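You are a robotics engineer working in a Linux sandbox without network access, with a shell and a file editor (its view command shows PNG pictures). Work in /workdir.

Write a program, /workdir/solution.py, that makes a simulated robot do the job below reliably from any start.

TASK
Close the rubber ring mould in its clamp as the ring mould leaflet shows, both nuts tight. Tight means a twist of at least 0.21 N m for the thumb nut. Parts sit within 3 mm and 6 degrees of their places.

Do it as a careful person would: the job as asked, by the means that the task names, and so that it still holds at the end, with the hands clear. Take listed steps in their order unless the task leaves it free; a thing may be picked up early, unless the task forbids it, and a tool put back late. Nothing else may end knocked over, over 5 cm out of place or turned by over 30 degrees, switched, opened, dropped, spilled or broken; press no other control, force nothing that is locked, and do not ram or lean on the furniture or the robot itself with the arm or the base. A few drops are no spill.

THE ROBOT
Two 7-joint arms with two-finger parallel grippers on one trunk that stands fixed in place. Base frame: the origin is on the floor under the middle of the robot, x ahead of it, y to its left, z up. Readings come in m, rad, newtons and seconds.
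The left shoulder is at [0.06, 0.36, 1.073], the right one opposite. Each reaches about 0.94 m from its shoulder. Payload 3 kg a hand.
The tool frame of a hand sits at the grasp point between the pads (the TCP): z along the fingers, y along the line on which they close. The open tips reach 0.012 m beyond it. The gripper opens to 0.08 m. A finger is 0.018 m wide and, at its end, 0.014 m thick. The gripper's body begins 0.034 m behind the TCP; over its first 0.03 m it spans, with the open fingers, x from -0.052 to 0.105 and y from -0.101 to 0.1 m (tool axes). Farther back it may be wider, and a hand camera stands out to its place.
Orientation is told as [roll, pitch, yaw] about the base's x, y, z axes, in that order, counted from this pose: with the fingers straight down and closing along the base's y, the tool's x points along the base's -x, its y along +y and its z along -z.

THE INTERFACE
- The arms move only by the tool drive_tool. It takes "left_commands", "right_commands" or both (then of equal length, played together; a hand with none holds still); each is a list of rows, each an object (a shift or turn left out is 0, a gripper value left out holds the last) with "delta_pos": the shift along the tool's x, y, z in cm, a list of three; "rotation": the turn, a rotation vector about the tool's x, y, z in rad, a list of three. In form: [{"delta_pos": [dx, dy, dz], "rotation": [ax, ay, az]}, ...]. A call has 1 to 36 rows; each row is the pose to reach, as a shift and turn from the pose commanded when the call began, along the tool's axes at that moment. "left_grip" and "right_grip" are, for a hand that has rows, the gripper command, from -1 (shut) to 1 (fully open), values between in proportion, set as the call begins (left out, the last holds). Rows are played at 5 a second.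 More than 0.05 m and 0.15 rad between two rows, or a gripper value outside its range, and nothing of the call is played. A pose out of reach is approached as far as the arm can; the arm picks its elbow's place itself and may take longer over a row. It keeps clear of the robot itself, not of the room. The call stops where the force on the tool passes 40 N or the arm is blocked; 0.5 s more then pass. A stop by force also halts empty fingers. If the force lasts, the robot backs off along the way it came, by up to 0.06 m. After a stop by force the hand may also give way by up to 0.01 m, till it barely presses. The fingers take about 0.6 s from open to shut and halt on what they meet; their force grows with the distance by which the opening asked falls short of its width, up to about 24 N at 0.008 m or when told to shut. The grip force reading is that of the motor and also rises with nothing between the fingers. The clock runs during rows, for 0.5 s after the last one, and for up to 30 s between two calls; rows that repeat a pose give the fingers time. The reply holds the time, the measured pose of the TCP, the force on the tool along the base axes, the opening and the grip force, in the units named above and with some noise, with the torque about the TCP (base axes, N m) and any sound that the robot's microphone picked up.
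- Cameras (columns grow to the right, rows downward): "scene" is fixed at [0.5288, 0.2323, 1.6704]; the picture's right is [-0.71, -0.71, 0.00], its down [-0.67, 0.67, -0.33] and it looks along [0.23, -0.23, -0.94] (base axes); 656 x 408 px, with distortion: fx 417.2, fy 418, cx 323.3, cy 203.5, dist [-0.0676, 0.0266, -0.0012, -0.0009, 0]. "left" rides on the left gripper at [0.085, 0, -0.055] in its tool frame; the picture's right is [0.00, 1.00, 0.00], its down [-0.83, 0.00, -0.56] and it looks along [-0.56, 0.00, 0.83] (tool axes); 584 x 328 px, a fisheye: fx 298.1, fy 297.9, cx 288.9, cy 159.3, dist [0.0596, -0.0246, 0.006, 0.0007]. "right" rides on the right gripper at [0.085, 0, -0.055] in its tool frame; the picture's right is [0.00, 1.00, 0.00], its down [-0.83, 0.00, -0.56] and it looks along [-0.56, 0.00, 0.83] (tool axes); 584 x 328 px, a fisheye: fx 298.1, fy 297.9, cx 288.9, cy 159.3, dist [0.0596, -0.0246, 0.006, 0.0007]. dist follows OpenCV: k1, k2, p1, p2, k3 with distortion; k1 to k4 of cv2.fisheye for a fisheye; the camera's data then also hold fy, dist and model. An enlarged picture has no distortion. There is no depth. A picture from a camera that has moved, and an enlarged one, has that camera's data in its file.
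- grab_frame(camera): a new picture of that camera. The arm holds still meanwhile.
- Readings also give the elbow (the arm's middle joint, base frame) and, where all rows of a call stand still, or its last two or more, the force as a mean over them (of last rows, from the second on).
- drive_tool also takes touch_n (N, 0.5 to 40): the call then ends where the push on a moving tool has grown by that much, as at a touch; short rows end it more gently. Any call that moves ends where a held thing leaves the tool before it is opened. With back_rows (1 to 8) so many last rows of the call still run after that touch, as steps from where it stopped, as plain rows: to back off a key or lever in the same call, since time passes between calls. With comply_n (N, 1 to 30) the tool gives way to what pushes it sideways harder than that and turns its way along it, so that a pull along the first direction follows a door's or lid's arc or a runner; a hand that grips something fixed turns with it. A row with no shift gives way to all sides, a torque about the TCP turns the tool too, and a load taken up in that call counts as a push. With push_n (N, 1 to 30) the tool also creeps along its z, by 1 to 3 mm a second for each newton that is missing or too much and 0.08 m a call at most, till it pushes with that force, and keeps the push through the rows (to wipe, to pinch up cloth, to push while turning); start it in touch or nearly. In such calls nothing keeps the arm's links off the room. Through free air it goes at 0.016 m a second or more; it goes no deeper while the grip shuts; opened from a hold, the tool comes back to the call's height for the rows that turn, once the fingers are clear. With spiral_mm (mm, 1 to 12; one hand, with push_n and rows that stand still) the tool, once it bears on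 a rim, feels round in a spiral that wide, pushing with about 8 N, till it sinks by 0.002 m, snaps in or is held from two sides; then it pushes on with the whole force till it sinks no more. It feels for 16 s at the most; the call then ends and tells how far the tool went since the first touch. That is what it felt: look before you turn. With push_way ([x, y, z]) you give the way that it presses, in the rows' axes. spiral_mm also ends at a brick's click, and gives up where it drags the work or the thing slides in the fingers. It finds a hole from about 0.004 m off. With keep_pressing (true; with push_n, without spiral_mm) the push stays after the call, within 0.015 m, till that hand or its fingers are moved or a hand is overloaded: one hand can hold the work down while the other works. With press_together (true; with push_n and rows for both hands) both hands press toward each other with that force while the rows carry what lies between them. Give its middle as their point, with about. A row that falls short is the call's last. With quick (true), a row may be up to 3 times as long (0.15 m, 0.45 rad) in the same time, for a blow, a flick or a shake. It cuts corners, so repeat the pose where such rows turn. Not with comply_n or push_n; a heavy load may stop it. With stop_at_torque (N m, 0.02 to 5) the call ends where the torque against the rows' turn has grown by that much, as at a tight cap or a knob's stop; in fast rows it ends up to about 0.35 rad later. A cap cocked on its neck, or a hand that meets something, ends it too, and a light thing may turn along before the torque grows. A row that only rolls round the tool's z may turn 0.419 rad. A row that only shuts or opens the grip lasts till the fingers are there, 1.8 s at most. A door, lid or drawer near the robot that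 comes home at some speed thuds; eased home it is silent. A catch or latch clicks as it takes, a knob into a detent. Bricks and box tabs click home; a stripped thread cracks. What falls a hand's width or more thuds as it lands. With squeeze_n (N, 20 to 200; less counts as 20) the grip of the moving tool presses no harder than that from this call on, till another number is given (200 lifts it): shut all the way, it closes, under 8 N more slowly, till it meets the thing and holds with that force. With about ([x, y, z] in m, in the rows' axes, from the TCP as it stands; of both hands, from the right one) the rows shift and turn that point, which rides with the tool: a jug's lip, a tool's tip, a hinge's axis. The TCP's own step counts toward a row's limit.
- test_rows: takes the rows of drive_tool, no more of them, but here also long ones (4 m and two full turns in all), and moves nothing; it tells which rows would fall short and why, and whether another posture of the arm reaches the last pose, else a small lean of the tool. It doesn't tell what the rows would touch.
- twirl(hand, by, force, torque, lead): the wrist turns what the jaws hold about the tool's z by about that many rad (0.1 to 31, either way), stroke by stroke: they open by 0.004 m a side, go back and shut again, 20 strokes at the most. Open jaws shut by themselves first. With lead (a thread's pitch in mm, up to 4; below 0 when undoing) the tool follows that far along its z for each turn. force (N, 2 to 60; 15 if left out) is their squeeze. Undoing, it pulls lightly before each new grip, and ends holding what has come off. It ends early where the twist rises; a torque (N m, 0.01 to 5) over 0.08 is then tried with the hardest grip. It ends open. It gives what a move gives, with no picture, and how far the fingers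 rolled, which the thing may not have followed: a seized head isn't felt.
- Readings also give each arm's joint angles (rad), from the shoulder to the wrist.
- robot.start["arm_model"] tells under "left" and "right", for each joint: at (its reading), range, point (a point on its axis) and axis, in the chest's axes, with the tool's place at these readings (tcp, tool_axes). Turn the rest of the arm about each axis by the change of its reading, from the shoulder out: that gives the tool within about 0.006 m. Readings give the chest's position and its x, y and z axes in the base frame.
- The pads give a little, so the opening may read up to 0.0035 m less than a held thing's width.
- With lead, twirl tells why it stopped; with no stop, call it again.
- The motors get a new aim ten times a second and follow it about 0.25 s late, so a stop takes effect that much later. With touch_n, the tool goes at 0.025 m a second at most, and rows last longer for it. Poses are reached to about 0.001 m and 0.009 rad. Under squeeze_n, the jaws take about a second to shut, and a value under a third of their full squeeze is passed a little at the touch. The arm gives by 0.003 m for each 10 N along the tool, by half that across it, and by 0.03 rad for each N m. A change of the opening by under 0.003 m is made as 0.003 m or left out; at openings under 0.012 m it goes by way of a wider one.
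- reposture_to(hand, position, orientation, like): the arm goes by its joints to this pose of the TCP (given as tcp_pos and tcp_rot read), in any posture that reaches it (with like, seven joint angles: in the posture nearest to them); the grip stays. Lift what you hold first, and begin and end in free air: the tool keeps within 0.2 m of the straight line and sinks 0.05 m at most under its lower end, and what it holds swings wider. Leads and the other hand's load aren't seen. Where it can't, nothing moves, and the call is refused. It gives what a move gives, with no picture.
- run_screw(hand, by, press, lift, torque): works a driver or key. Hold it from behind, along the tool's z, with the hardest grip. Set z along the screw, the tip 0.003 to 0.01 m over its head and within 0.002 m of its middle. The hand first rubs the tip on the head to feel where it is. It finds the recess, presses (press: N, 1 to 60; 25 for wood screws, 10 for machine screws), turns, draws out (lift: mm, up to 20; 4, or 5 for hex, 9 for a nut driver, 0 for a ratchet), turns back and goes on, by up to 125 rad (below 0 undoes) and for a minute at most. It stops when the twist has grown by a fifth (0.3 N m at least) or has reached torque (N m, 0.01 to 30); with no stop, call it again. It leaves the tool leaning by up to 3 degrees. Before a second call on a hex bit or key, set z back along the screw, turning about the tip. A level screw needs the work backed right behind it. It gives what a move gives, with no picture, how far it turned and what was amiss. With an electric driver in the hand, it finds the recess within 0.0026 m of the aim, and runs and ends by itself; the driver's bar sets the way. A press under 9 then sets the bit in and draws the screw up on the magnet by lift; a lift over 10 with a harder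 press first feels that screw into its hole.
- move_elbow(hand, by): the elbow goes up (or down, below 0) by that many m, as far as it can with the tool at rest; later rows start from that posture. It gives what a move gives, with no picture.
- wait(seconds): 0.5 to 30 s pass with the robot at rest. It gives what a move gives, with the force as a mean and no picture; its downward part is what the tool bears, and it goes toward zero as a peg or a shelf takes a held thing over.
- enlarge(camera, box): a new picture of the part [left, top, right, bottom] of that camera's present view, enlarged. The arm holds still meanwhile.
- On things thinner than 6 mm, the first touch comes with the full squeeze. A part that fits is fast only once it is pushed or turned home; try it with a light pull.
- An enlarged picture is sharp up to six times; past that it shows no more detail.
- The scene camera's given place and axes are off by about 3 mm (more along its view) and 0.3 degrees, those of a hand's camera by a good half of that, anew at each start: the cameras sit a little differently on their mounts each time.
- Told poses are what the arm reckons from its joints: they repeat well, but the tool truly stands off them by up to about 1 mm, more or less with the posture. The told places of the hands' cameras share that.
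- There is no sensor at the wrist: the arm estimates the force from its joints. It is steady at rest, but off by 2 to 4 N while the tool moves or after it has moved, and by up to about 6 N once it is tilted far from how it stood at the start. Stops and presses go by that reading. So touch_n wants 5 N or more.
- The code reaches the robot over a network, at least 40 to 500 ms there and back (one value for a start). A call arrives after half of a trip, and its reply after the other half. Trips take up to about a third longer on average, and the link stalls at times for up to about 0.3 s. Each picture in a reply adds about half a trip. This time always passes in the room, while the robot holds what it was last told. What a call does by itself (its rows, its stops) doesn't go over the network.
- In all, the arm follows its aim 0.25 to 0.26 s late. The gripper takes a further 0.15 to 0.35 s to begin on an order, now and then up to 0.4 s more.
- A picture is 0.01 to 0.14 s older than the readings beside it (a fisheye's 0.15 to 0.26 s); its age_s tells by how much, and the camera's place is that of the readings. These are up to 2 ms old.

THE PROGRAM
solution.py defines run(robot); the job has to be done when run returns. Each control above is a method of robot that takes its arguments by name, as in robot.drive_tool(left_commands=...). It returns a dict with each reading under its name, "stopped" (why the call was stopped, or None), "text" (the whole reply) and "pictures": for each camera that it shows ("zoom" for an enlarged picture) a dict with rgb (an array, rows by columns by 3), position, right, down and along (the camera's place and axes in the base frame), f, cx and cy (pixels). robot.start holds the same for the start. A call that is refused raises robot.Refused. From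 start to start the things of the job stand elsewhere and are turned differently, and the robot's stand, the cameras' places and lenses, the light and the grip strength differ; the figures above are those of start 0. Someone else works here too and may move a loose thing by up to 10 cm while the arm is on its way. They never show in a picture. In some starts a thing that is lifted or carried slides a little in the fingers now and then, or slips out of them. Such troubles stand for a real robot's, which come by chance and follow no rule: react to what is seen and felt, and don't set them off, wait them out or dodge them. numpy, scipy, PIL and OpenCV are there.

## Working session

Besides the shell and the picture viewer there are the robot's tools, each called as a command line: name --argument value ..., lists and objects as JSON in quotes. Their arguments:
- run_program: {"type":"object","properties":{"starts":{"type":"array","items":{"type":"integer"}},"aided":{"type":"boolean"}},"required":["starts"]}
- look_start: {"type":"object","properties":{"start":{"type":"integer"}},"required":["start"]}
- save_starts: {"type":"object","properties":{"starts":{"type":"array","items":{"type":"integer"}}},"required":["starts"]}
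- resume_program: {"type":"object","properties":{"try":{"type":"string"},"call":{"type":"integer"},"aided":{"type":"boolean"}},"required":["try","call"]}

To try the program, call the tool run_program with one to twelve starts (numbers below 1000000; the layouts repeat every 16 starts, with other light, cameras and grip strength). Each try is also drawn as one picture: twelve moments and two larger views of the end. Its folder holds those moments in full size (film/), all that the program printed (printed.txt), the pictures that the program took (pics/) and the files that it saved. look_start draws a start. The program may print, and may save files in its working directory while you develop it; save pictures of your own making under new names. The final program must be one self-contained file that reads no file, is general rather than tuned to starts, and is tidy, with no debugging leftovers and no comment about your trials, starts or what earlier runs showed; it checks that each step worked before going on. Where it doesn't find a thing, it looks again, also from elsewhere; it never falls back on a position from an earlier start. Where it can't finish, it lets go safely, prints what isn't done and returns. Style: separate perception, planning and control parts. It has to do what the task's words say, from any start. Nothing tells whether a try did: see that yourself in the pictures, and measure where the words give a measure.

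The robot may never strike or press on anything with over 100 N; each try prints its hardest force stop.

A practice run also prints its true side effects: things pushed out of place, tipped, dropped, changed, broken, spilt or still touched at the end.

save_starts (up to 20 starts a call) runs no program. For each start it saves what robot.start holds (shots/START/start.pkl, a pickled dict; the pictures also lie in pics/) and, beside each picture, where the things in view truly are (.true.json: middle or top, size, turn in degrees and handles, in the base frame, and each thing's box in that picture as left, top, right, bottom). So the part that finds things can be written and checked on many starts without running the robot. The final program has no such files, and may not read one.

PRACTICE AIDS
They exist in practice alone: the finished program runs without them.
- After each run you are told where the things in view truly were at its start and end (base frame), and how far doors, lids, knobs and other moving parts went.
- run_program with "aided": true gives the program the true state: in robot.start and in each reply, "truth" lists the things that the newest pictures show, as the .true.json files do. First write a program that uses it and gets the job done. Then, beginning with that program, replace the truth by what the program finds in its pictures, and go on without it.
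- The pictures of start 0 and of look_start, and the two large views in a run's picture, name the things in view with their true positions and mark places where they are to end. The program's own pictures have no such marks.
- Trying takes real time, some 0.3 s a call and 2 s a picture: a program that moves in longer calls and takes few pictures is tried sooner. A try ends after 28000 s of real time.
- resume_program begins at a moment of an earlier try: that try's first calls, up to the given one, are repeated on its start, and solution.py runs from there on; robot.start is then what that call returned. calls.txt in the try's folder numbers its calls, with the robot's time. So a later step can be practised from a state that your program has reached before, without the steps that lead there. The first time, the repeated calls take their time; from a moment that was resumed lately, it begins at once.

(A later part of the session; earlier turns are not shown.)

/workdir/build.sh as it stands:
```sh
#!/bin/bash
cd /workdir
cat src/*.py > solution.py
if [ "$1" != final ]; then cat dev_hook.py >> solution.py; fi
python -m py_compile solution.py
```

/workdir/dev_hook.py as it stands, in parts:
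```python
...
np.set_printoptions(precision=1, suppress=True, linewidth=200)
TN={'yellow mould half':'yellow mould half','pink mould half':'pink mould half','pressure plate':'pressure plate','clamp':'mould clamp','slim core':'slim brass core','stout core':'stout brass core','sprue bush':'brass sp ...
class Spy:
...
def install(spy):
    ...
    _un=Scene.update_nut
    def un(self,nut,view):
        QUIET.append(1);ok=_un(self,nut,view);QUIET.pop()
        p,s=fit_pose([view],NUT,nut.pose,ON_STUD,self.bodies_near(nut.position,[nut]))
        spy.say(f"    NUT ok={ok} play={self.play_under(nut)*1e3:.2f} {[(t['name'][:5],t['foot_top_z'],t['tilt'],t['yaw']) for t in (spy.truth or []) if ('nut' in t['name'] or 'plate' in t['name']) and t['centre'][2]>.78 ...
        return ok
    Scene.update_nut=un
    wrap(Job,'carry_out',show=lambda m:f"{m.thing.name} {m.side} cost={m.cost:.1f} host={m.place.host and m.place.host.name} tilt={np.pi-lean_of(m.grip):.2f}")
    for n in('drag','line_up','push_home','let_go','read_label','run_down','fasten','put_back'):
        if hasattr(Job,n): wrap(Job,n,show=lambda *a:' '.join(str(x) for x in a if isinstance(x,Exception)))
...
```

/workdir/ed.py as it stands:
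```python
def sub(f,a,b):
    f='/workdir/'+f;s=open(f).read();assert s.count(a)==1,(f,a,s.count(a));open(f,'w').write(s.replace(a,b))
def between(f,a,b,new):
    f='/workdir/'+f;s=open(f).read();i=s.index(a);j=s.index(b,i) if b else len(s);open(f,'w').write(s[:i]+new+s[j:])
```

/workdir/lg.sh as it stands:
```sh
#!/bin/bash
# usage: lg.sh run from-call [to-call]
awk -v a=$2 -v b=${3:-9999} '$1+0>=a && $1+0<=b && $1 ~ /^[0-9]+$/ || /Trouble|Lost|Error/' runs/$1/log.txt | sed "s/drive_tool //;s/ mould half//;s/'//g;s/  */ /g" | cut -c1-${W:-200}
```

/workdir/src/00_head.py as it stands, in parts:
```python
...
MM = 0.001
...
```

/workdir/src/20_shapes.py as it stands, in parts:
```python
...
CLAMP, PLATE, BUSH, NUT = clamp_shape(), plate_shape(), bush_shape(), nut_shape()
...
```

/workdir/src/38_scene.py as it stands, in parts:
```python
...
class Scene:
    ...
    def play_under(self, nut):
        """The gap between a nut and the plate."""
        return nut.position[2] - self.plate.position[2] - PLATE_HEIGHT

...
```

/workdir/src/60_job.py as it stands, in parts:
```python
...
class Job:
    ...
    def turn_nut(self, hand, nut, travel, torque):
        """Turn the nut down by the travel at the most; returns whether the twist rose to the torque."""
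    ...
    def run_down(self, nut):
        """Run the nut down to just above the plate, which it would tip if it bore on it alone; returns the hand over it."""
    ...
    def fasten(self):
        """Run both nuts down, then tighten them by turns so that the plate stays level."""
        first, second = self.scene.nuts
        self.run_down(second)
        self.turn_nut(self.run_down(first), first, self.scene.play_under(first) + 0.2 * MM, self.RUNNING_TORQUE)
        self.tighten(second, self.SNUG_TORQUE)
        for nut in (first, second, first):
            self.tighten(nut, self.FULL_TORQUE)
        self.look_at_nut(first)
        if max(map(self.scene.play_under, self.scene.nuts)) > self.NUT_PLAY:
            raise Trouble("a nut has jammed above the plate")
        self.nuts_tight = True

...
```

```bash
cd /workdir; for r in 019_start2 019_start7 020_start2; do echo == $r; awk '/let_go/{f=1} /carry_out|fasten/{f=0} f&&/fit /' runs/$r/log.txt | sed "s/ mould half//;s/  */ /g" | cut -c1-120; done | head -90
```

```text
== 019_start2
 98 211 fit clamp v1 sup=0.92 d=[0.2 0.3 0.2] r=[-0. -0. -0.] err=[ 1. 0.4 -0.3] -0.3
 98 211 fit clamp v1 sup=0.89 d=[-0. -0. -0.1] r=[ 0. -0. 0.] err=[ 1. 0.3 -0.3] -0.3
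 98 211 fit yellow v1 sup=1.00 d=[ 0.1 -0. 0.1] r=[ 0. 0. -0.] err=[ 1.1 0.3 -0.1] -0.3
118 241 fit clamp v1 sup=0.94 d=[ 0.4 0.5 -0.4] r=[-0. 0. -0.2] err=[ 0.8 -0.2 -0.2] -0.4
118 241 fit clamp v1 sup=0.98 d=[ 0. -0.1 -0.1] r=[0. 0. 0.1] err=[ 0.8 -0.3 -0.4] -0.4
118 241 fit yellow v1 sup=0.98 d=[ 0.1 0.1 -0.1] r=[-0. -0. 0.] err=[ 0.7 0.2 -0.1] -0.4
118 241 fit stout core v1 sup=0.86 d=[0.2 0.4 0. ] r=[ 0. -0. 0.] err=[ 0.6 -0.1 0.6] 0.0
139 280 fit clamp v1 sup=0.92 d=[ 0.3 -0.2 -0.1] r=[-0. 0. 0.1] err=[ 0.3 -1.9 0.4] -0.9
139 280 fit clamp v1 sup=0.94 d=[ 0.1 -0.3 -0.1] r=[ 0. -0. -0.1] err=[ 0.4 -2.2 0.3] -1.0
139 280 fit yellow v1 sup=0.99 d=[-0. 0.1 -0. ] r=[-0. -0. 0.2] err=[-0.5 -1.3 0.7] -0.8
139 280 fit stout core v1 sup=0.81 d=[-0. -0. 0.] r=[-0. 0. 0.] err=[ 0.3 -1.5 1.2] 0.0
139 280 fit slim core v1 sup=0.82 d=[ 0. -0.2 0. ] r=[-0. -0. -0.] err=[-0.1 -1. 1.2] 0.0
174 350 fit clamp v1 sup=0.84 d=[-0.1 -0.3 -0.2] r=[ 0. 0. -0.] err=[ 1.1 -0.4 -0.7] -0.4
174 350 fit clamp v1 sup=0.84 d=[-0.3 0.7 0.1] r=[ 0. -0. 0.1] err=[ 0.8 0.3 -0.6] -0.3
174 350 fit pink v1 sup=1.00 d=[ 0.3 -0.2 0.1] r=[0. 0. 0.] err=[ 0.7 0.7 -0.4] 0.4
193 382 fit clamp v1 sup=0.71 d=[-0.3 -0.1 -0.2] r=[-0. 0. 0.2] err=[ 1. 0.2 -0.9] -0.4
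193 382 fit clamp v1 sup=0.92 d=[-0.1 0.2 0. ] r=[ 0. -0. 0.1] err=[ 0.9 0.4 -0.9] -0.3
193 382 fit pressure plate v1 sup=0.87 d=[ 0.1 -0.7 0.2] r=[ 0. 0. -0.6] err=[ 1.1 0.5 -0.7] -0.0
210 408 fit clamp v1 sup=0.90 d=[-0.1 0.3 -0.1] r=[-0. -0. 0.2] err=[ 1. 0.8 -1. ] -0.3
210 408 fit clamp v1 sup=1.00 d=[ 0. -0.2 -0.1] r=[ 0. 0. -0.1] err=[ 1. 0.6 -1.1] -0.4
210 408 fit pressure plate v1 sup=0.84 d=[ 0. -0.1 0. ] r=[0. 0. 0.] err=[ 1.1 0.9 -0.6] -0.1
228 436 fit clamp v1 sup=0.89 d=[0.7 0.7 0. ] r=[-0. -0. -0.9] err=[ 0.9 -0.1 -0.3] -0.4
228 436 fit clamp v1 sup=1.00 d=[0. 0. 0.1] r=[0. 0. 0.1] err=[ 0.9 -0.1 -0.2] -0.3
228 436 fit pressure plate v1 sup=1.00 d=[ 0.1 -0.3 0.1] r=[0. 0. 0.3] err=[-0.2 -0. 0.1] 0.2
== 019_start7
 45 110 fit clamp v1 sup=0.94 d=[ 0.1 0.1 -0.6] r=[-0. -0. -0.1] err=[-0.4 0.8 -0.4] -179.9
 66 150 fit clamp v1 sup=0.81 d=[-0.4 0.2 0.1] r=[-0. -0. 0.1] err=[0.2 0.1 0.3] 0.3
 66 150 fit clamp v1 sup=0.76 d=[-0. 0.1 -0.1] r=[-0. 0. -0.] err=[0.2 0.2 0.2] 0.3
 66 150 fit yellow v1 sup=1.00 d=[-0.1 -0.2 -0. ] r=[-0. -0. -0.] err=[ 0.1 -0.2 0.2] 0.3
 86 181 fit clamp v1 sup=0.89 d=[-0.3 -0.1 0.1] r=[ 0. 0. -0.] err=[0.4 0.1 0.4] 0.3
 86 181 fit clamp v1 sup=0.91 d=[-0.1 0.1 0. ] r=[ 0. 0. -0.] err=[0.3 0.2 0.4] 0.3
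 86 181 fit yellow v1 sup=0.99 d=[ 0. -0.1 -0. ] r=[0. 0. 0.1] err=[-0.6 -0.2 0.5] 0.4
 86 181 fit stout core v1 sup=0.90 d=[ 0.5 -0.5 0. ] r=[-0. 0. -0.] err=[-0.5 0.2 1.1] 0.0
104 211 fit clamp v1 sup=0.91 d=[-0.3 -0.7 -0.3] r=[-0. 0. -0.1] err=[0.4 0. 0.5] 0.3
104 211 fit clamp v1 sup=0.94 d=[ 0. -0. -0.1] r=[-0. 0. 0.] err=[0.4 0. 0.5] 0.3
104 211 fit yellow v1 sup=0.98 d=[-0. -0. -0.1] r=[ 0. 0. -0.1] err=[-0.5 -0.5 0.5] 0.3
104 211 fit stout core v1 sup=0.90 d=[ 0. 0.1 -0. ] r=[0. 0. 0.] err=[0.6 0.1 1.2] 0.0
104 211 fit slim core v1 sup=0.89 d=[-0.4 -0. 0. ] r=[-0. 0. 0.] err=[0.5 0. 1.1] 0.0
125 253 fit clamp v1 sup=0.63 d=[ 0.3 -0.3 -0.3] r=[ 0. -0. 0.1] err=[-0.1 0.5 -0.9] 0.3
125 253 fit clamp v1 sup=0.86 d=[ 0. -0. 0.1] r=[-0. 0. -0.] err=[-0. 0.5 -0.8] 0.3
125 253 fit pink v1 sup=0.99 d=[-0.9 0.8 -0. ] r=[-0. 0. 0.3] err=[-0.6 -0.2 -0.6] 0.4
163 329 fit clamp v1 sup=0.59 d=[ 0.2 -0.5 0.5] r=[-0. 0. 0.2] err=[ 0.5 -0.1 0.1] 0.4
163 329 fit clamp v1 sup=0.78 d=[-0.2 0.4 -0.2] r=[ 0. -0. -0.2] err=[ 0.3 0.3 -0.1] 0.2
163 329 fit pressure plate v1 sup=0.94 d=[ 0.3 -0.2 0.2] r=[-0. 0. -0.2] err=[-0.2 0.7 0.2] 0.2
182 356 fit clamp v1 sup=0.92 d=[0.3 0. 0.5] r=[ 0. 0. -0.5] err=[0.3 0.2 0.2] 0.4
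182 356 fit clamp v1 sup=0.98 d=[0.1 0. 0. ] r=[ 0. -0. -0.1] err=[0.3 0.3 0.2] 0.3
182 356 fit pressure plate v1 sup=1.00 d=[-0.2 -0. 0.1] r=[ 0. -0. -0.] err=[-0.6 0.7 0.5] 0.4
205 400 fit clamp v1 sup=0.87 d=[ 0.1 -0.1 -0.3] r=[-0. 0. -0.] err=[-0.2 0.1 -0.8] -0.1
205 400 fit clamp v1 sup=0.99 d=[-0.4 -0.1 -0. ] r=[-0. 0. -0.1] err=[-0.6 -0. -0.9] -0.2
205 400 fit pressure plate v1 sup=0.78 d=[ 0.1 0. -0.1] r=[ 0. -0. 0.] err=[-0.8 0.5 -0.9] -0.2
== 020_start2
346 1175 fit clamp v1 sup=0.80 d=[0.4 0.1 0.2] r=[-0. -0. 0.1] err=[ 0.2 -1.1 0.3] -0.1
346 1175 fit clamp v1 sup=0.76 d=[ 0. -0.1 0.2] r=[-0. -0. 0.] err=[ 0.2 -1.2 0.5] -0.0
346 1175 fit pressure plate v1 sup=0.94 d=[ 0.1 -0.2 0. ] r=[-0. -0. 0.1] err=[-0.2 -1.4 0.1] -0.7
346 1175 fit sprue bush v1 sup=0.88 d=[-0.1 0. -0.1] r=[ 0. -0. 0.] err=[-0.4 -1.6 0.1] 0.0
```

```bash
cd /workdir; python - <<'EOF'
from ed import *
sub('src/60_job.py','''        self.turn_nut(self.run_down(first), first, self.scene.play_under(first) + 0.2 * MM, self.RUNNING_TORQUE)
''','''        hand = self.run_down(first)
        self.turn_nut(hand, first, self.scene.play_under(first) + 0.2 * MM, self.RUNNING_TORQUE)
''')
sub('dev_hook.py',"'read_label','run_down','fasten','put_back'","'read_label','run_down','fasten','put_back','tighten','withdraw'")
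EOF
./build.sh
```

```text
(no output)
```

run_program --starts '[32,33,37,40,41,43,44]' --aided true

```text
start 32: the program ran to its end; ended at 1166 s after 294 calls; force stops 0; side effects: none; picture: runs/022_start32/film.png
truly, at the start (base frame, m): mould clamp middle [0.764, 0.002, 0.776], turned -3.0 degrees; yellow mould half middle [0.642, 0.108, 0.748], turned 103.0 degrees; pink mould half middle [0.736, 0.148, 0.748], turned -25.0 degrees; pressure plate middle [0.606, -0.031, 0.744], turned -93.0 degrees; slim brass core middle [0.758, 0.222, 0.751], turned -47.0 degrees; stout brass core middle [0.607, 0.304, 0.751], turned -114.0 degrees; brass sprue bush middle [0.835, -0.176, 0.757], turned 112.0 degrees; thumb nut middle [0.83, -0.106, 0.747], turned -139.0 degrees; thumb nut middle [0.584, -0.17, 0.747], turned -52.0 degrees; black case middle [0.68, 0.31, 0.749], turned -94.0 degrees; orange case middle [0.77, 0.305, 0.749], turned -82.0 degrees; white card box right front ear middle [0.633, 0.392, 0.741], turned to -0.0 degrees (shut 90.0, open 0.0); bush block middle [0.82, 0.14, 0.75], turned -90.0 degrees; white card box right side middle [0.718, 0.392, 0.741], turned to 0.0 degrees (shut 90.0, open 0.0); white card box right back ear middle [0.801, 0.392, 0.741], turned to 0.0 degrees (shut 90.0, open 0.0); white card box front wall middle [0.635, 0.5, 0.741], turned to -0.0 degrees (shut 90.0, open 0.0)
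truly, at the end (base frame, m): mould clamp middle [0.749, 0.002, 0.776], turned -107.0 degrees; yellow mould half middle [0.749, 0.001, 0.76], turned -107.0 degrees; pink mould half middle [0.75, 0.001, 0.776], turned -106.0 degrees; pressure plate middle [0.75, 0.002, 0.788], turned -107.0 degrees; slim brass core middle [0.755, 0.017, 0.771], turned -49.0 degrees; stout brass core middle [0.745, -0.014, 0.771], turned -116.0 degrees; brass sprue bush middle [0.734, 0.006, 0.789], turned 111.0 degrees; thumb nut middle [0.765, 0.056, 0.799], turned 161.0 degrees; thumb nut middle [0.733, -0.052, 0.799], turned -119.0 degrees; white card box inner wall middle [0.586, 0.5, 0.741], turned to 0.0 degrees (shut 90.0, open 0.0); white card box wall top middle [0.61, 0.5, 0.741], turned to -0.0 degrees (shut 90.0, open 0.0); white card box front wall middle [0.635, 0.5, 0.741], turned to -0.0 degrees (shut 90.0, open 0.0); white card box left front ear middle [0.633, 0.608, 0.741], turned to -0.0 degrees (shut 90.0, open 0.0); white card box right front ear middle [0.633, 0.392, 0.741], turned to -0.0 degrees (shut 90.0, open 0.0)
truly, parts that move: white card box right front ear turns from 90 (shut) to 0 (open) degrees: -0 at the start, -0 to -0 on the way, -0 at the end; white card box right side turns from 90 (shut) to 0 (open) degrees: 0 at the start, 0 to 0 on the way, 0 at the end; white card box right back ear turns from 90 (shut) to 0 (open) degrees: 0 at the start, 0 to 0 on the way, 0 at the end; white card box front wall turns from 90 (shut) to 0 (open) degrees: -0 at the start, -0 to -0 on the way, -0 at the end; white card box inner wall turns from 90 (shut) to 0 (open) degrees: 0 at the start, 0 to 0 on the way, 0 at the end; white card box wall top turns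 from 90 (shut) to 0 (open) degrees: -0 at the start, -0 to -0 on the way, -0 at the end; white card box left front ear turns from 90 (shut) to 0 (open) degrees: -0 at the start, -0 to -0 on the way, -0 at the end; white card box right lid wing turns from 90 (shut) to 0 (open) degrees: 0 at the start, 0 to 0 on the way, 0 at the end
294 The mould is closed and both nuts are tight.

start 33: the program ran to its end; ended at 1340 s after 413 calls; force stops 0; side effects: none; picture: runs/022_start33/film.png
truly, at the start (base frame, m): mould clamp middle [0.663, 0.028, 0.776], turned 5.0 degrees; yellow mould half middle [0.503, 0.28, 0.748], turned 40.0 degrees; pink mould half middle [0.424, -0.088, 0.748], turned 105.0 degrees; pressure plate middle [0.469, 0.055, 0.744], turned -95.0 degrees; slim brass core middle [0.504, -0.087, 0.751], turned -56.0 degrees; stout brass core middle [0.625, 0.294, 0.751], turned 83.0 degrees; brass sprue bush middle [0.638, -0.107, 0.757], turned 61.0 degrees; thumb nut middle [0.513, 0.183, 0.747], turned -101.0 degrees; thumb nut middle [0.566, -0.069, 0.747], turned -145.0 degrees; bush block middle [0.67, 0.19, 0.75], turned -90.0 degrees; orange case middle [0.62, 0.355, 0.749], turned -82.0 degrees; black case middle [0.53, 0.36, 0.749], turned -94.0 degrees; white card box right side middle [0.568, 0.442, 0.741], turned to 0.0 degrees (shut 90.0, open 0.0); white card box right back ear middle [0.651, 0.442, 0.741], turned to 0.0 degrees (shut 90.0, open 0.0); white card box right front ear middle [0.483, 0.442, 0.741], turned to -0.0 degrees (shut 90.0, open 0.0); ring mould leaflet middle [0.906, 0.15, 0.873], turned -97.0 degrees
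truly, at the end (base frame, m): mould clamp middle [0.658, 0.021, 0.776], turned 21.0 degrees; yellow mould half middle [0.659, 0.021, 0.76], turned 21.0 degrees; pink mould half middle [0.659, 0.021, 0.776], turned 21.0 degrees; pressure plate middle [0.659, 0.022, 0.788], turned -159.0 degrees; slim brass core middle [0.643, 0.015, 0.771], turned -56.0 degrees; stout brass core middle [0.673, 0.027, 0.771], turned 91.0 degrees; brass sprue bush middle [0.665, 0.005, 0.789], turned 67.0 degrees; thumb nut middle [0.606, 0.001, 0.799], turned -143.0 degrees; thumb nut middle [0.711, 0.042, 0.799], turned 165.0 degrees; white card box inner wall middle [0.436, 0.55, 0.741], turned to 0.0 degrees (shut 90.0, open 0.0); white card box wall top middle [0.46, 0.55, 0.741], turned to -0.0 degrees (shut 90.0, open 0.0); white card box front wall middle [0.485, 0.55, 0.741], turned to -0.0 degrees (shut 90.0, open 0.0); white card box right front ear middle [0.483, 0.442, 0.741], turned to -0.0 degrees (shut 90.0, open 0.0); white card box left front ear middle [0.483, 0.658, 0.741], turned to -0.0 degrees (shut 90.0, open 0.0); black case middle [0.53, 0.36, 0.749], turned -94.0 degrees; white card box middle [0.568, 0.55, 0.741], turned -90.0 degrees
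truly, parts that move: white card box right side turns from 90 (shut) to 0 (open) degrees: 0 at the start, 0 to 0 on the way, 0 at the end; white card box right back ear turns from 90 (shut) to 0 (open) degrees: 0 at the start, 0 to 0 on the way, 0 at the end; white card box right front ear turns from 90 (shut) to 0 (open) degrees: -0 at the start, -0 to -0 on the way, -0 at the end; white card box inner wall turns from 90 (shut) to 0 (open) degrees: 0 at the start, 0 to 0 on the way, 0 at the end; white card box wall top turns from 90 (shut) to 0 (open) degrees: -0 at the start, -0 to -0 on the way, -0 at the end; white card box front wall turns from 90 (shut) to 0 (open) degrees: -0 at the start, -0 to -0 on the way, -0 at the end; white card box left front ear turns from 90 (shut) to 0 (open) degrees: -0 at the start, -0 to -0 on the way, -0 at the end; white card box right lid wing turns from 90 (shut) to 0 (open) degrees: 0 at the start, 0 to 0 on the way, 0 at the end
39 Set back: the part slipped out of the fingers.
64 Set back: the left arm fell short of a pose.
88 Set back: the left arm fell short of a pose.
113 Set back: the left arm fell short of a pose.
130 Set back: the yellow mould half is not where it was.
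193 Set back: the slim core has shifted in the fingers.
413 The mould is closed and both nuts are tight.

start 37: the program ran to its end; ended at 670 s after 278 calls; force stops 0; side effects: none; picture: runs/022_start37/film.png
truly, at the start (base frame, m): mould clamp middle [0.743, -0.032, 0.776], turned 165.0 degrees; yellow mould half middle [0.675, 0.309, 0.748], turned -71.0 degrees; pink mould half middle [0.706, 0.101, 0.748], turned 86.0 degrees; pressure plate middle [0.568, 0.151, 0.744], turned -78.0 degrees; slim brass core middle [0.747, 0.318, 0.751], turned -178.0 degrees; stout brass core middle [0.902, 0.154, 0.751], turned 166.0 degrees; brass sprue bush middle [0.642, 0.185, 0.757], turned -60.0 degrees; thumb nut middle [0.75, 0.214, 0.747], turned 41.0 degrees; thumb nut middle [0.6, -0.105, 0.747], turned 52.0 degrees; black case middle [0.68, 0.41, 0.749], turned -94.0 degrees; white card box right front ear middle [0.633, 0.492, 0.741], turned to -0.0 degrees (shut 90.0, open 0.0); orange case middle [0.77, 0.405, 0.749], turned -82.0 degrees; white card box right side middle [0.718, 0.492, 0.741], turned to 0.0 degrees (shut 90.0, open 0.0); white card box inner wall middle [0.586, 0.6, 0.741], turned to 0.0 degrees (shut 90.0, open 0.0); white card box wall top middle [0.61, 0.6, 0.741], turned to -0.0 degrees (shut 90.0, open 0.0); white card box front wall middle [0.635, 0.6, 0.741], turned to -0.0 degrees (shut 90.0, open 0.0)
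truly, at the end (base frame, m): mould clamp middle [0.743, -0.032, 0.776], turned 165.0 degrees; yellow mould half middle [0.675, 0.309, 0.748], turned -71.0 degrees; pink mould half middle [0.706, 0.101, 0.748], turned 86.0 degrees; pressure plate middle [0.568, 0.151, 0.744], turned -78.0 degrees; slim brass core middle [0.747, 0.318, 0.751], turned -178.0 degrees; stout brass core middle [0.902, 0.154, 0.751], turned 166.0 degrees; brass sprue bush middle [0.642, 0.185, 0.757], turned -60.0 degrees; thumb nut middle [0.75, 0.214, 0.747], turned 41.0 degrees; thumb nut middle [0.6, -0.105, 0.747], turned 52.0 degrees; white card box inner wall middle [0.586, 0.6, 0.741], turned to 0.0 degrees (shut 90.0, open 0.0); white card box wall top middle [0.61, 0.6, 0.741], turned to -0.0 degrees (shut 90.0, open 0.0); white card box right front ear middle [0.633, 0.492, 0.741], turned to -0.0 degrees (shut 90.0, open 0.0); white card box front wall middle [0.635, 0.6, 0.741], turned to -0.0 degrees (shut 90.0, open 0.0)
truly, parts that move: white card box right front ear turns from 90 (shut) to 0 (open) degrees: -0 at the start, -0 to -0 on the way, -0 at the end; white card box right side turns from 90 (shut) to 0 (open) degrees: 0 at the start, 0 to 0 on the way, 0 at the end; white card box inner wall turns from 90 (shut) to 0 (open) degrees: 0 at the start, 0 to 0 on the way, 0 at the end; white card box wall top turns from 90 (shut) to 0 (open) degrees: -0 at the start, -0 to -0 on the way, -0 at the end; white card box front wall turns from 90 (shut) to 0 (open) degrees: -0 at the start, -0 to -0 on the way, -0 at the end; white card box right back ear turns from 90 (shut) to 0 (open) degrees: 0 at the start, 0 to 0 on the way, 0 at the end; white card box right lid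 wing turns from 90 (shut) to 0 (open) degrees: 0 at the start, 0 to 0 on the way, 0 at the end
47 Set back: the clamp is not where it was.
63 Set back: the part slipped out of the fingers.
81 Set back: the fingers did not close on the clamp.
98 Set back: the fingers did not close on the clamp.
117 Set back: the fingers did not close on the clamp.
134 Set back: the fingers did not close on the clamp.
153 Set back: the fingers did not close on the clamp.
172 Set back: the fingers did not close on the clamp.
189 Set back: the fingers did not close on the clamp.
206 Set back: the fingers did not close on the clamp.
223 Set back: the fingers did not close on the clamp.
241 Set back: the part slipped out of the fingers.
258 Set back: the fingers did not close on the clamp.
275 Set back: the fingers did not close on the clamp.
278 Not done: the yellow mould half is not in its place; the stout core is not in its place; the slim core is not in its place; the pink mould half is not in its place; the pressure plate is not in its place; the thumb nut is not in its place; the thumb nut is not in its place; the sprue bush is not in its place; the nuts are not tight.

start 40: the program ran to its end; ended at 704 s after 312 calls; force stops 1, the hardest at 40 N; side effects: none; picture: runs/022_start40/film.png
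truly, at the start (base frame, m): mould clamp middle [0.567, 0.009, 0.776], turned -114.0 degrees; yellow mould half middle [0.711, 0.236, 0.748], turned -19.0 degrees; pink mould half middle [0.714, -0.097, 0.748], turned -52.0 degrees; pressure plate middle [0.414, 0.083, 0.744], turned 80.0 degrees; slim brass core middle [0.707, 0.05, 0.751], turned -46.0 degrees; stout brass core middle [0.462, -0.139, 0.751], turned 25.0 degrees; brass sprue bush middle [0.637, -0.117, 0.757], turned -92.0 degrees; thumb nut middle [0.417, -0.087, 0.747], turned 27.0 degrees; thumb nut middle [0.575, -0.171, 0.747], turned -150.0 degrees; black case middle [0.53, 0.31, 0.749], turned -94.0 degrees; orange case middle [0.62, 0.305, 0.749], turned -82.0 degrees; bush block middle [0.67, 0.14, 0.75], turned -90.0 degrees; white card box right front ear middle [0.483, 0.392, 0.741], turned to -0.0 degrees (shut 90.0, open 0.0); white card box right side middle [0.568, 0.392, 0.741], turned to 0.0 degrees (shut 90.0, open 0.0); white card box right back ear middle [0.651, 0.392, 0.741], turned to 0.0 degrees (shut 90.0, open 0.0); white card box front wall middle [0.485, 0.5, 0.741], turned to -0.0 degrees (shut 90.0, open 0.0)
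truly, at the end (base frame, m): mould clamp middle [0.567, 0.009, 0.776], turned -114.0 degrees; yellow mould half middle [0.567, 0.009, 0.76], turned -114.0 degrees; pink mould half middle [0.714, -0.097, 0.748], turned -52.0 degrees; pressure plate middle [0.414, 0.083, 0.744], turned 80.0 degrees; slim brass core middle [0.707, 0.05, 0.751], turned -46.0 degrees; stout brass core middle [0.487, -0.073, 0.75], turned 16.0 degrees; brass sprue bush middle [0.637, -0.117, 0.757], turned -92.0 degrees; thumb nut middle [0.43, -0.183, 0.747], turned 31.0 degrees; thumb nut middle [0.575, -0.171, 0.747], turned -150.0 degrees; white card box inner wall middle [0.436, 0.5, 0.741], turned to 0.0 degrees (shut 90.0, open 0.0); white card box wall top middle [0.46, 0.5, 0.741], turned to -0.0 degrees (shut 90.0, open 0.0); white card box front wall middle [0.485, 0.5, 0.741], turned to -0.0 degrees (shut 90.0, open 0.0); white card box right front ear middle [0.483, 0.392, 0.741], turned to -0.0 degrees (shut 90.0, open 0.0); white card box left front ear middle [0.483, 0.608, 0.741], turned to -0.0 degrees (shut 90.0, open 0.0); white card box middle [0.568, 0.5, 0.741], turned -90.0 degrees; white card box right side middle [0.568, 0.392, 0.741], turned to 0.0 degrees (shut 90.0, open 0.0)
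truly, parts that move: white card box right front ear turns from 90 (shut) to 0 (open) degrees: -0 at the start, -0 to -0 on the way, -0 at the end; white card box right side turns from 90 (shut) to 0 (open) degrees: 0 at the start, 0 to 0 on the way, 0 at the end; white card box right back ear turns from 90 (shut) to 0 (open) degrees: 0 at the start, 0 to 0 on the way, 0 at the end; white card box front wall turns from 90 (shut) to 0 (open) degrees: -0 at the start, -0 to -0 on the way, -0 at the end; white card box inner wall turns from 90 (shut) to 0 (open) degrees: 0 at the start, 0 to 0 on the way, 0 at the end; white card box wall top turns from 90 (shut) to 0 (open) degrees: -0 at the start, -0 to -0 on the way, -0 at the end; white card box left front ear turns from 90 (shut) to 0 (open) degrees: -0 at the start, -0 to -0 on the way, -0 at the end; white card box right lid wing turns from 90 (shut) to 0 (open) degrees: 0 at the start, 0 to 0 on the way, 0 at the end
86 Set back: the part slipped out of the fingers.
98 Set back: the stout core is not where it was.
126 Set back: the stout core is not where it was.
140 Set back: the stout core is not where it was.
155 Set back: the stout core is not where it was.
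168 Set back: the stout core is not where it was.
183 Set back: the stout core is not where it was.
196 Set back: the stout core is not where it was.
224 Set back: the stout core is not where it was.
238 Set back: the stout core is not where it was.
252 Set back: the stout core is not where it was.
266 Set back: the stout core is not where it was.
295 Set back: the stout core is not where it was.
309 Set back: the stout core is not where it was.
312 Not done: the stout core is not in its place; the slim core is not in its place; the pink mould half is not in its place; the pressure plate is not in its place; the thumb nut is not in its place; the thumb nut is not in its place; the sprue bush is not in its place; the nuts are not tight.

start 41: the program ran to its end; ended at 1273 s after 390 calls; force stops 0; side effects: none; picture: runs/022_start41/film.png
truly, at the start (base frame, m): mould clamp middle [0.725, 0.063, 0.776], turned -87.0 degrees; yellow mould half middle [0.534, 0.032, 0.748], turned -69.0 degrees; pink mould half middle [0.728, -0.109, 0.748], turned 93.0 degrees; pressure plate middle [0.625, 0.238, 0.744], turned -118.0 degrees; slim brass core middle [0.809, 0.039, 0.751], turned -24.0 degrees; stout brass core middle [0.506, 0.238, 0.751], turned -26.0 degrees; brass sprue bush middle [0.588, 0.124, 0.757], turned -15.0 degrees; thumb nut middle [0.547, -0.118, 0.747], turned 142.0 degrees; thumb nut middle [0.811, 0.121, 0.747], turned 45.0 degrees; black case middle [0.63, 0.36, 0.749], turned -94.0 degrees; white card box right front ear middle [0.583, 0.442, 0.741], turned to -0.0 degrees (shut 90.0, open 0.0); orange case middle [0.72, 0.355, 0.749], turned -82.0 degrees; white card box right side middle [0.668, 0.442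, 0.741], turned to 0.0 degrees (shut 90.0, open 0.0); white card box inner wall middle [0.536, 0.55, 0.741], turned to 0.0 degrees (shut 90.0, open 0.0); white card box wall top middle [0.56, 0.55, 0.741], turned to -0.0 degrees (shut 90.0, open 0.0); bush block middle [0.77, 0.19, 0.75], turned -90.0 degrees
truly, at the end (base frame, m): mould clamp middle [0.722, 0.063, 0.776], turned -88.0 degrees; yellow mould half middle [0.723, 0.062, 0.76], turned -88.0 degrees; pink mould half middle [0.723, 0.062, 0.776], turned -88.0 degrees; pressure plate middle [0.723, 0.063, 0.788], turned -88.0 degrees; stout brass core middle [0.724, 0.046, 0.771], turned -25.0 degrees; brass sprue bush middle [0.706, 0.061, 0.789], turned -13.0 degrees; thumb nut middle [0.724, 0.007, 0.799], turned 55.0 degrees; thumb nut middle [0.721, 0.119, 0.799], turned 13.0 degrees; white card box inner wall middle [0.536, 0.55, 0.741], turned to 0.0 degrees (shut 90.0, open 0.0); white card box wall top middle [0.56, 0.55, 0.741], turned to -0.0 degrees (shut 90.0, open 0.0); white card box front wall middle [0.585, 0.55, 0.741], turned to -0.0 degrees (shut 90.0, open 0.0); white card box right front ear middle [0.583, 0.442, 0.741], turned to -0.0 degrees (shut 90.0, open 0.0); white card box left front ear middle [0.583, 0.658, 0.741], turned to -0.0 degrees (shut 90.0, open 0.0); black case middle [0.63, 0.36, 0.749], turned -94.0 degrees; white card box middle [0.668, 0.55, 0.741], turned -90.0 degrees; white card box right side middle [0.668, 0.442, 0.741], turned to 0.0 degrees (shut 90.0, open 0.0)
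truly, parts that move: white card box right front ear turns from 90 (shut) to 0 (open) degrees: -0 at the start, -0 to -0 on the way, -0 at the end; white card box right side turns from 90 (shut) to 0 (open) degrees: 0 at the start, 0 to 0 on the way, 0 at the end; white card box inner wall turns from 90 (shut) to 0 (open) degrees: 0 at the start, 0 to 0 on the way, 0 at the end; white card box wall top turns from 90 (shut) to 0 (open) degrees: -0 at the start, -0 to -0 on the way, -0 at the end; white card box front wall turns from 90 (shut) to 0 (open) degrees: -0 at the start, -0 to -0 on the way, -0 at the end; white card box left front ear turns from 90 (shut) to 0 (open) degrees: -0 at the start, -0 to -0 on the way, -0 at the end; white card box right back ear turns from 90 (shut) to 0 (open) degrees: 0 at the start, 0 to 0 on the way, 0 at the end; white card box right lid wing turns from 90 (shut) to 0 (open) degrees: 0 at the start, 0 to 0 on the way, 0 at the end
50 Set back: the yellow mould half is not where it was.
186 Set back: the pink mould half does not go home.
390 The mould is closed and both nuts are tight.

start 43: the program ran to its end; ended at 3134 s after 854 calls; force stops 0; side effects: none; picture: runs/022_start43/film.png
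truly, at the start (base frame, m): mould clamp middle [0.683, -0.018, 0.776], turned -99.0 degrees; yellow mould half middle [0.725, 0.226, 0.748], turned -105.0 degrees; pink mould half middle [0.76, -0.159, 0.748], turned -155.0 degrees; pressure plate middle [0.501, 0.021, 0.744], turned -76.0 degrees; slim brass core middle [0.571, 0.056, 0.751], turned -108.0 degrees; stout brass core middle [0.615, 0.206, 0.751], turned 99.0 degrees; brass sprue bush middle [0.513, -0.034, 0.757], turned -54.0 degrees; thumb nut middle [0.509, -0.197, 0.747], turned 155.0 degrees; thumb nut middle [0.586, -0.044, 0.747], turned 154.0 degrees; black case middle [0.58, 0.31, 0.749], turned -94.0 degrees; orange case middle [0.67, 0.305, 0.749], turned -82.0 degrees; white card box right front ear middle [0.533, 0.392, 0.741], turned to -0.0 degrees (shut 90.0, open 0.0); white card box right side middle [0.618, 0.392, 0.741], turned to 0.0 degrees (shut 90.0, open 0.0); bush block middle [0.72, 0.14, 0.75], turned -90.0 degrees; white card box right back ear middle [0.701, 0.392, 0.741], turned to 0.0 degrees (shut 90.0, open 0.0); white card box front wall middle [0.535, 0.5, 0.741], turned to -0.0 degrees (shut 90.0, open 0.0)
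truly, at the end (base frame, m): mould clamp middle [0.663, -0.015, 0.776], turned -106.0 degrees; yellow mould half middle [0.664, -0.015, 0.76], turned -106.0 degrees; pink mould half middle [0.664, -0.015, 0.776], turned -104.0 degrees; pressure plate middle [0.663, -0.016, 0.788], turned -106.0 degrees; slim brass core middle [0.668, 0.001, 0.771], turned -103.0 degrees; stout brass core middle [0.66, -0.03, 0.771], turned 100.0 degrees; brass sprue bush middle [0.561, -0.038, 0.757], turned 4.0 degrees; thumb nut middle [0.648, -0.069, 0.799], turned 42.0 degrees; thumb nut middle [0.679, 0.039, 0.799], turned 98.0 degrees; white card box inner wall middle [0.486, 0.5, 0.741], turned to 0.0 degrees (shut 90.0, open 0.0); white card box wall top middle [0.51, 0.5, 0.741], turned to -0.0 degrees (shut 90.0, open 0.0); white card box front wall middle [0.535, 0.5, 0.741], turned to -0.0 degrees (shut 90.0, open 0.0); white card box left front ear middle [0.533, 0.608, 0.741], turned to -0.0 degrees (shut 90.0, open 0.0); white card box right front ear middle [0.533, 0.392, 0.741], turned to -0.0 degrees (shut 90.0, open 0.0); white card box middle [0.618, 0.5, 0.741], turned -90.0 degrees; white card box left side middle [0.618, 0.608, 0.741], turned to 0.0 degrees (shut 90.0, open 0.0)
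truly, parts that move: white card box right front ear turns from 90 (shut) to 0 (open) degrees: -0 at the start, -0 to -0 on the way, -0 at the end; white card box right side turns from 90 (shut) to 0 (open) degrees: 0 at the start, 0 to 0 on the way, 0 at the end; white card box right back ear turns from 90 (shut) to 0 (open) degrees: 0 at the start, 0 to 0 on the way, 0 at the end; white card box front wall turns from 90 (shut) to 0 (open) degrees: -0 at the start, -0 to -0 on the way, -0 at the end; white card box inner wall turns from 90 (shut) to 0 (open) degrees: 0 at the start, 0 to 0 on the way, 0 at the end; white card box wall top turns from 90 (shut) to 0 (open) degrees: -0 at the start, -0 to -0 on the way, -0 at the end; white card box left front ear turns from 90 (shut) to 0 (open) degrees: -0 at the start, -0 to -0 on the way, -0 at the end; white card box left side turns from 90 (shut) to 0 (open) degrees: 0 at the start, 0 to 0 on the way, 0 at the end
101 Set back: the slim core cannot be brought to its place.
312 Set back: a nut has jammed above the plate.
378 Set back: a nut has jammed above the plate.
457 Set back: a nut has jammed above the plate.
525 Set back: a nut has jammed above the plate.
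602 Set back: a nut has jammed above the plate.
685 Set back: the sprue bush cannot be brought to its place.
708 Set back: the sprue bush cannot be brought to its place.
732 Set back: the sprue bush cannot be brought to its place.
756 Set back: the sprue bush cannot be brought to its place.
780 Set back: the sprue bush cannot be brought to its place.
805 Set back: the sprue bush cannot be brought to its place.
829 Set back: the sprue bush cannot be brought to its place.
853 Set back: the sprue bush cannot be brought to its place.
854 Not done: the sprue bush is not in its place.

start 44: the program ran to its end; ended at 1090 s after 344 calls; force stops 1, the hardest at 40 N; side effects: none; picture: runs/022_start44/film.png
truly, at the start (base frame, m): mould clamp middle [0.694, -0.078, 0.776], turned -88.0 degrees; yellow mould half middle [0.547, 0.078, 0.748], turned -173.0 degrees; pink mould half middle [0.542, -0.234, 0.748], turned 172.0 degrees; pressure plate middle [0.818, -0.199, 0.744], turned -97.0 degrees; slim brass core middle [0.617, -0.1, 0.751], turned -31.0 degrees; stout brass core middle [0.575, -0.173, 0.751], turned -58.0 degrees; brass sprue bush middle [0.573, -0.067, 0.757], turned -160.0 degrees; thumb nut middle [0.51, -0.04, 0.747], turned 25.0 degrees; thumb nut middle [0.617, -0.262, 0.747], turned 4.0 degrees; black case middle [0.63, 0.21, 0.749], turned -94.0 degrees; white card box right front ear middle [0.583, 0.292, 0.741], turned to -0.0 degrees (shut 90.0, open 0.0)
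truly, at the end (base frame, m): mould clamp middle [0.69, -0.08, 0.776], turned -91.0 degrees; yellow mould half middle [0.69, -0.08, 0.76], turned -91.0 degrees; pink mould half middle [0.689, -0.08, 0.776], turned -91.0 degrees; pressure plate middle [0.689, -0.08, 0.788], turned -91.0 degrees; slim brass core middle [0.69, -0.063, 0.771], turned 33.0 degrees; stout brass core middle [0.69, -0.095, 0.771], turned -57.0 degrees; brass sprue bush middle [0.673, -0.079, 0.789], turned -162.0 degrees; thumb nut middle [0.689, -0.136, 0.799], turned -76.0 degrees; thumb nut middle [0.691, -0.024, 0.799], turned -53.0 degrees; white card box inner wall middle [0.536, 0.4, 0.741], turned to 0.0 degrees (shut 90.0, open 0.0); white card box left front ear middle [0.583, 0.508, 0.741], turned to -0.0 degrees (shut 90.0, open 0.0); white card box wall top middle [0.56, 0.4, 0.741], turned to -0.0 degrees (shut 90.0, open 0.0); white card box front wall middle [0.585, 0.4, 0.741], turned to -0.0 degrees (shut 90.0, open 0.0); red case middle [0.63, 0.59, 0.749], turned -85.0 degrees; white card box left side middle [0.668, 0.508, 0.741], turned to 0.0 degrees (shut 90.0, open 0.0); white card box right front ear middle [0.583, 0.292, 0.741], turned to -0.0 degrees (shut 90.0, open 0.0)
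truly, parts that move: white card box right front ear turns from 90 (shut) to 0 (open) degrees: -0 at the start, -0 to -0 on the way, -0 at the end; white card box inner wall turns from 90 (shut) to 0 (open) degrees: 0 at the start, 0 to 0 on the way, 0 at the end; white card box left front ear turns from 90 (shut) to 0 (open) degrees: -0 at the start, -0 to -0 on the way, -0 at the end; white card box wall top turns from 90 (shut) to 0 (open) degrees: -0 at the start, -0 to -0 on the way, -0 at the end; white card box front wall turns from 90 (shut) to 0 (open) degrees: -0 at the start, -0 to -0 on the way, -0 at the end; white card box left side turns from 90 (shut) to 0 (open) degrees: 0 at the start, 0 to 0 on the way, 0 at the end; white card box right side turns from 90 (shut) to 0 (open) degrees: 0 at the start, 0 to 0 on the way, 0 at the end; white card box right back ear turns from 90 (shut) to 0 (open) degrees: 0 at the start, 0 to 0 on the way, 0 at the end
86 Set back: the yellow mould half does not go home.
344 The mould is closed and both nuts are tight.
```

```bash
cd /workdir; cat > ev.sh <<'EOF'
#!/bin/bash
# usage: ev.sh run [from] [to]
W=400 ./lg.sh $1 ${2:-0} ${3:-9999} | grep -E "carry_out|PRINT|NUT|twirl|spiral|drag|Error|survey -> \[[a-z]" | sed -E 's/hand: (right|left), //;s/, lead: 1.25//;s/F=[^|]*//;s/\(press, \[[^]]*\], /(/;s/\(thumb, \[([^,]*),[^]]*\], /(\1 /g;s/the twist at the wrist rose to the torque asked for/ROSE/;s/np.float64//;s/fingers rolled//;s/ n=0//' | cut -c1-${W:-150}
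EOF
chmod +x ev.sh; ./lg.sh 022_start37 28 82 | cut -c1-170
```

```text
 29 76 l n=12 {left_grip: 1.0} p=[685.5 291.2 885.3] F=[1.3 0.2 0.4] Mz=-0.12 w=79.9 j3=0.13 j7=-0.50 ez=1.27 | 
 31 79 l n=12 {left_grip: 1.0} p=[653.3 307.5 837.7] F=[-0.6 1.9 -0.7] Mz=-0.17 w=79.9 j3=0.11 j7=0.04 ez=1.31 | 
 33 83 l n=17 {left_grip: 1.0} p=[672.1 284.7 836.8] F=[1.1 1.6 1.2] Mz=-0.22 w=79.9 j3=-0.18 j7=1.46 ez=1.30 | 
 34 83 calibrate -> 0.738935208289453
 35 88 l n=16 {left_grip: 1.0} p=[ 379.2 501. 1071.6] F=[-1.1 2.6 0.2] Mz=-0.11 w=79.9 j3=-0.40 j7=-0.18 ez=1.37 | 
 36 93 r n=22 {right_grip: 1.0} p=[553.2 161.9 836.6] F=[-0.3 0.4 -0.5] Mz=-0.08 w=79.9 j3=0.29 j7=1.71 ez=1.23 | 
 37 94 r n=3 {right_grip: 1.0} p=[550.9 162. 835.9] F=[-1. -0.2 -0.2] Mz=0.02 w=79.9 j3=0.29 j7=1.71 ez=1.23 | 
 39 98 r n=17 {right_grip: 1.0} p=[550.7 132.4 835.2] F=[-0.3 -1. 0.4] Mz=0.17 w=79.9 j3=0.56 j7=0.28 ez=1.23 | 
 41 102 r n=17 {right_grip: 1.0} p=[581. 131.7 835.7] F=[-2.1 -0.1 -1.1] Mz=0.01 w=79.9 j3=0.78 j7=-1.20 ez=1.19 | 
 43 106 r n=17 {right_grip: 1.0} p=[581.9 162.1 835.7] F=[-0.5 1.5 -0.4] Mz=0.01 w=79.9 j3=0.94 j7=-2.69 ez=1.16 | 
 44 106 calibrate -> 0.7447332378039576
 44 106 carry_out clamp right cost=44.1 host=None tilt=0.00
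 45 117 r n=36 {right_grip: 0.75} p=[725.4 -22.1 846.8] F=[ 0.4 0.6 -0.1] Mz=-0.12 w=69.8 j3=0.39 j7=0.67 ez=1.20 | 
 46 119 r n=5 {right_grip: 0.75} p=[735. -33. 848.1] F=[-0.7 -0.2 -0.4] Mz=-0.05 w=69.8 j3=0.34 j7=0.87 ez=1.20 | 
 47 119 fit clamp v1 sup=0.40 d=[1. 0.8 1. ] r=[ 0. -0. 1.7] err=[ 1.5 -2.2 3.1] 1.9
 47 119 PRINT Set back: the clamp is not where it was.
 48 122 r n=13 {right_grip: 1.0} p=[ 517.5 -159.3 1086.5] F=[-0.1 0.3 0.9] Mz=0.01 w=79.9 j3=0.56 j7=0.37 ez=1.38 | 
 50 124 r n=9 {right_grip: 1.0} p=[ 695.6 -160.1 1081.3] F=[-0.8 -0.4 0.1] Mz=0.03 w=79.9 j3=0.47 j7=0.41 ez=1.28 | 
 52 128 r n=16 {right_grip: 1.0} p=[ 379.1 -500. 1073.6] F=[-1.7 0.8 0.6] Mz=0.00 w=79.9 j3=0.11 j7=-0.47 ez=1.38 | 
 53 132 l n=13 {left_grip: 1.0} p=[ 519.9 158.6 1088. ] F=[ 1.4 1.1 -0.1] Mz=-0.24 w=79.9 j3=-0.01 j7=0.32 ez=1.37 | 
 55 134 l n=9 {left_grip: 1.0} p=[ 697. 160.3 1082.2] F=[ 0.9 2.8 -0.6] Mz=0.01 w=79.9 j3=-0.03 j7=0.27 ez=1.28 | 
 56 134 survey -> []
 56 134 carry_out clamp right cost=12.5 host=None tilt=0.00
 57 147 l n=16 {left_grip: 1.0} p=[ 379.8 499.8 1071.3] F=[-0.7 1.4 0.4] Mz=-0.21 w=79.9 j3=-0.36 j7=-0.20 ez=1.37 | 
 58 152 r n=20 {right_grip: 0.75} p=[734.2 -29.2 847.8] F=[-1.1 0. -0.7] Mz=-0.06 w=69.8 j3=0.41 j7=0.91 ez=1.19 | 
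 59 152 fit clamp v1 sup=0.79 d=[ 1.8 -1.1 2.6] r=[-0. -0. -0.2] err=[ 1.2 -0.2 4.2] -0.4
 60 155 r n=9 {} p=[736.1 -29.3 781.1] F=[-0.4 0.2 0.8] Mz=0.13 w=69.8 j3=0.37 j7=0.91 ez=1.15 | 
 61 156 r n=3 {touch_n: 7.0} p=[735.9 -29.6 769. ] F=[-0.2 0.3 1.7] Mz=-0.01 w=69.8 j3=0.37 j7=0.91 ez=1.15 | 
 62 157 r n=1 {right_grip: -1.0} p=[735.9 -29.8 769.1] F=[-0.4 0.3 0.1] Mz=0.03 w=61.9 j3=0.37 j7=0.91 ez=1.15 | 
 63 159 r n=4 {} p=[736.5 -29.8 781.5] F=[-1. 0. -0.6] Mz=-0.17 w=11.5 j3=0.37 j7=0.90 ez=1.15 | stopped in row 2 (right hand): the held thing left the tool; the commande
 63 159 PRINT Set back: the part slipped out of the fingers.
 64 160 r n=1 {right_grip: -0.51} p=[736.3 -29.9 781.2] F=[-1.3 -0.6 0. ] Mz=-0.13 w=19.4 j3=0.37 j7=0.90 ez=1.15 | 
 65 162 r n=9 {} p=[736.5 -30.1 846.3] F=[-1.1 -0.1 -0.4] Mz=-0.05 w=19.4 j3=0.39 j7=0.89 ez=1.19 | 
 66 165 r n=13 {right_grip: 1.0} p=[ 517.6 -159.7 1086.9] F=[ 1.2 1.2 -0.1] Mz=0.04 w=79.9 j3=0.59 j7=0.38 ez=1.37 | 
 68 168 r n=9 {right_grip: 1.0} p=[ 695.8 -160. 1080.9] F=[-0.6 0. 0.3] Mz=-0.09 w=79.9 j3=0.54 j7=0.43 ez=1.28 | 
 70 172 r n=16 {right_grip: 1.0} p=[ 379.5 -499.9 1073.2] F=[ 0.5 0.2 -0.8] Mz=-0.09 w=79.9 j3=0.14 j7=-0.49 ez=1.38 | 
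 71 175 l n=13 {left_grip: 1.0} p=[ 519.3 159.5 1088.6] F=[ 1. 1.1 -0.9] Mz=-0.09 w=79.9 j3=0.03 j7=0.33 ez=1.38 | 
 73 178 l n=9 {left_grip: 1.0} p=[ 696.7 159.7 1082.3] F=[1.4 2.5 0.5] Mz=-0.11 w=79.9 j3=0.01 j7=0.27 ez=1.28 | 
 74 178 survey -> []
 74 178 carry_out clamp right cost=12.9 host=None tilt=0.00
 75 188 l n=16 {left_grip: 1.0} p=[ 379. 498.8 1073.3] F=[-1.1 0.9 2. ] Mz=-0.21 w=79.9 j3=-0.33 j7=-0.21 ez=1.37 | 
 76 193 r n=20 {right_grip: 0.75} p=[734.4 -29.5 846. ] F=[-1.5 -1.1 0.9] Mz=-0.01 w=69.8 j3=0.45 j7=0.92 ez=1.19 | 
 77 193 fit clamp v1 sup=0.76 d=[ 2.6 -1.5 2.7] r=[-0. -0. -0.3] err=[ 1.5 -0.2 4.2] -0.4
 78 196 r n=9 {} p=[736.5 -29.8 780.5] F=[-0.6 -0.3 -0.1] Mz=-0.03 w=69.8 j3=0.41 j7=0.93 ez=1.15 | 
 79 197 r n=3 {} p=[735.4 -29.9 780.6] F=[-1.4 0.2 0.5] Mz=0.02 w=69.8 j3=0.41 j7=0.93 ez=1.15 | 
 80 198 r n=3 {touch_n: 7.0} p=[735.5 -29.5 770.7] F=[0. 0.4 1. ] Mz=0.07 w=69.8 j3=0.41 j7=0.93 ez=1.15 | 
 81 200 r n=1 {right_grip: -1.0} p=[735.4 -29.4 770.4] F=[0. 0.5 0.9] Mz=0.08 w=0.0 j3=0.40 j7=0.93 ez=1.15 | 
 81 200 PRINT Set back: the fingers did not close on the clamp.
 82 201 r n=1 {right_grip: -0.8} p=[735.4 -29.4 770.4] F=[0. 0.6 0.8] Mz=0.07 w=7.9 j3=0.40 j7=0.93 ez=1.15 | 
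```

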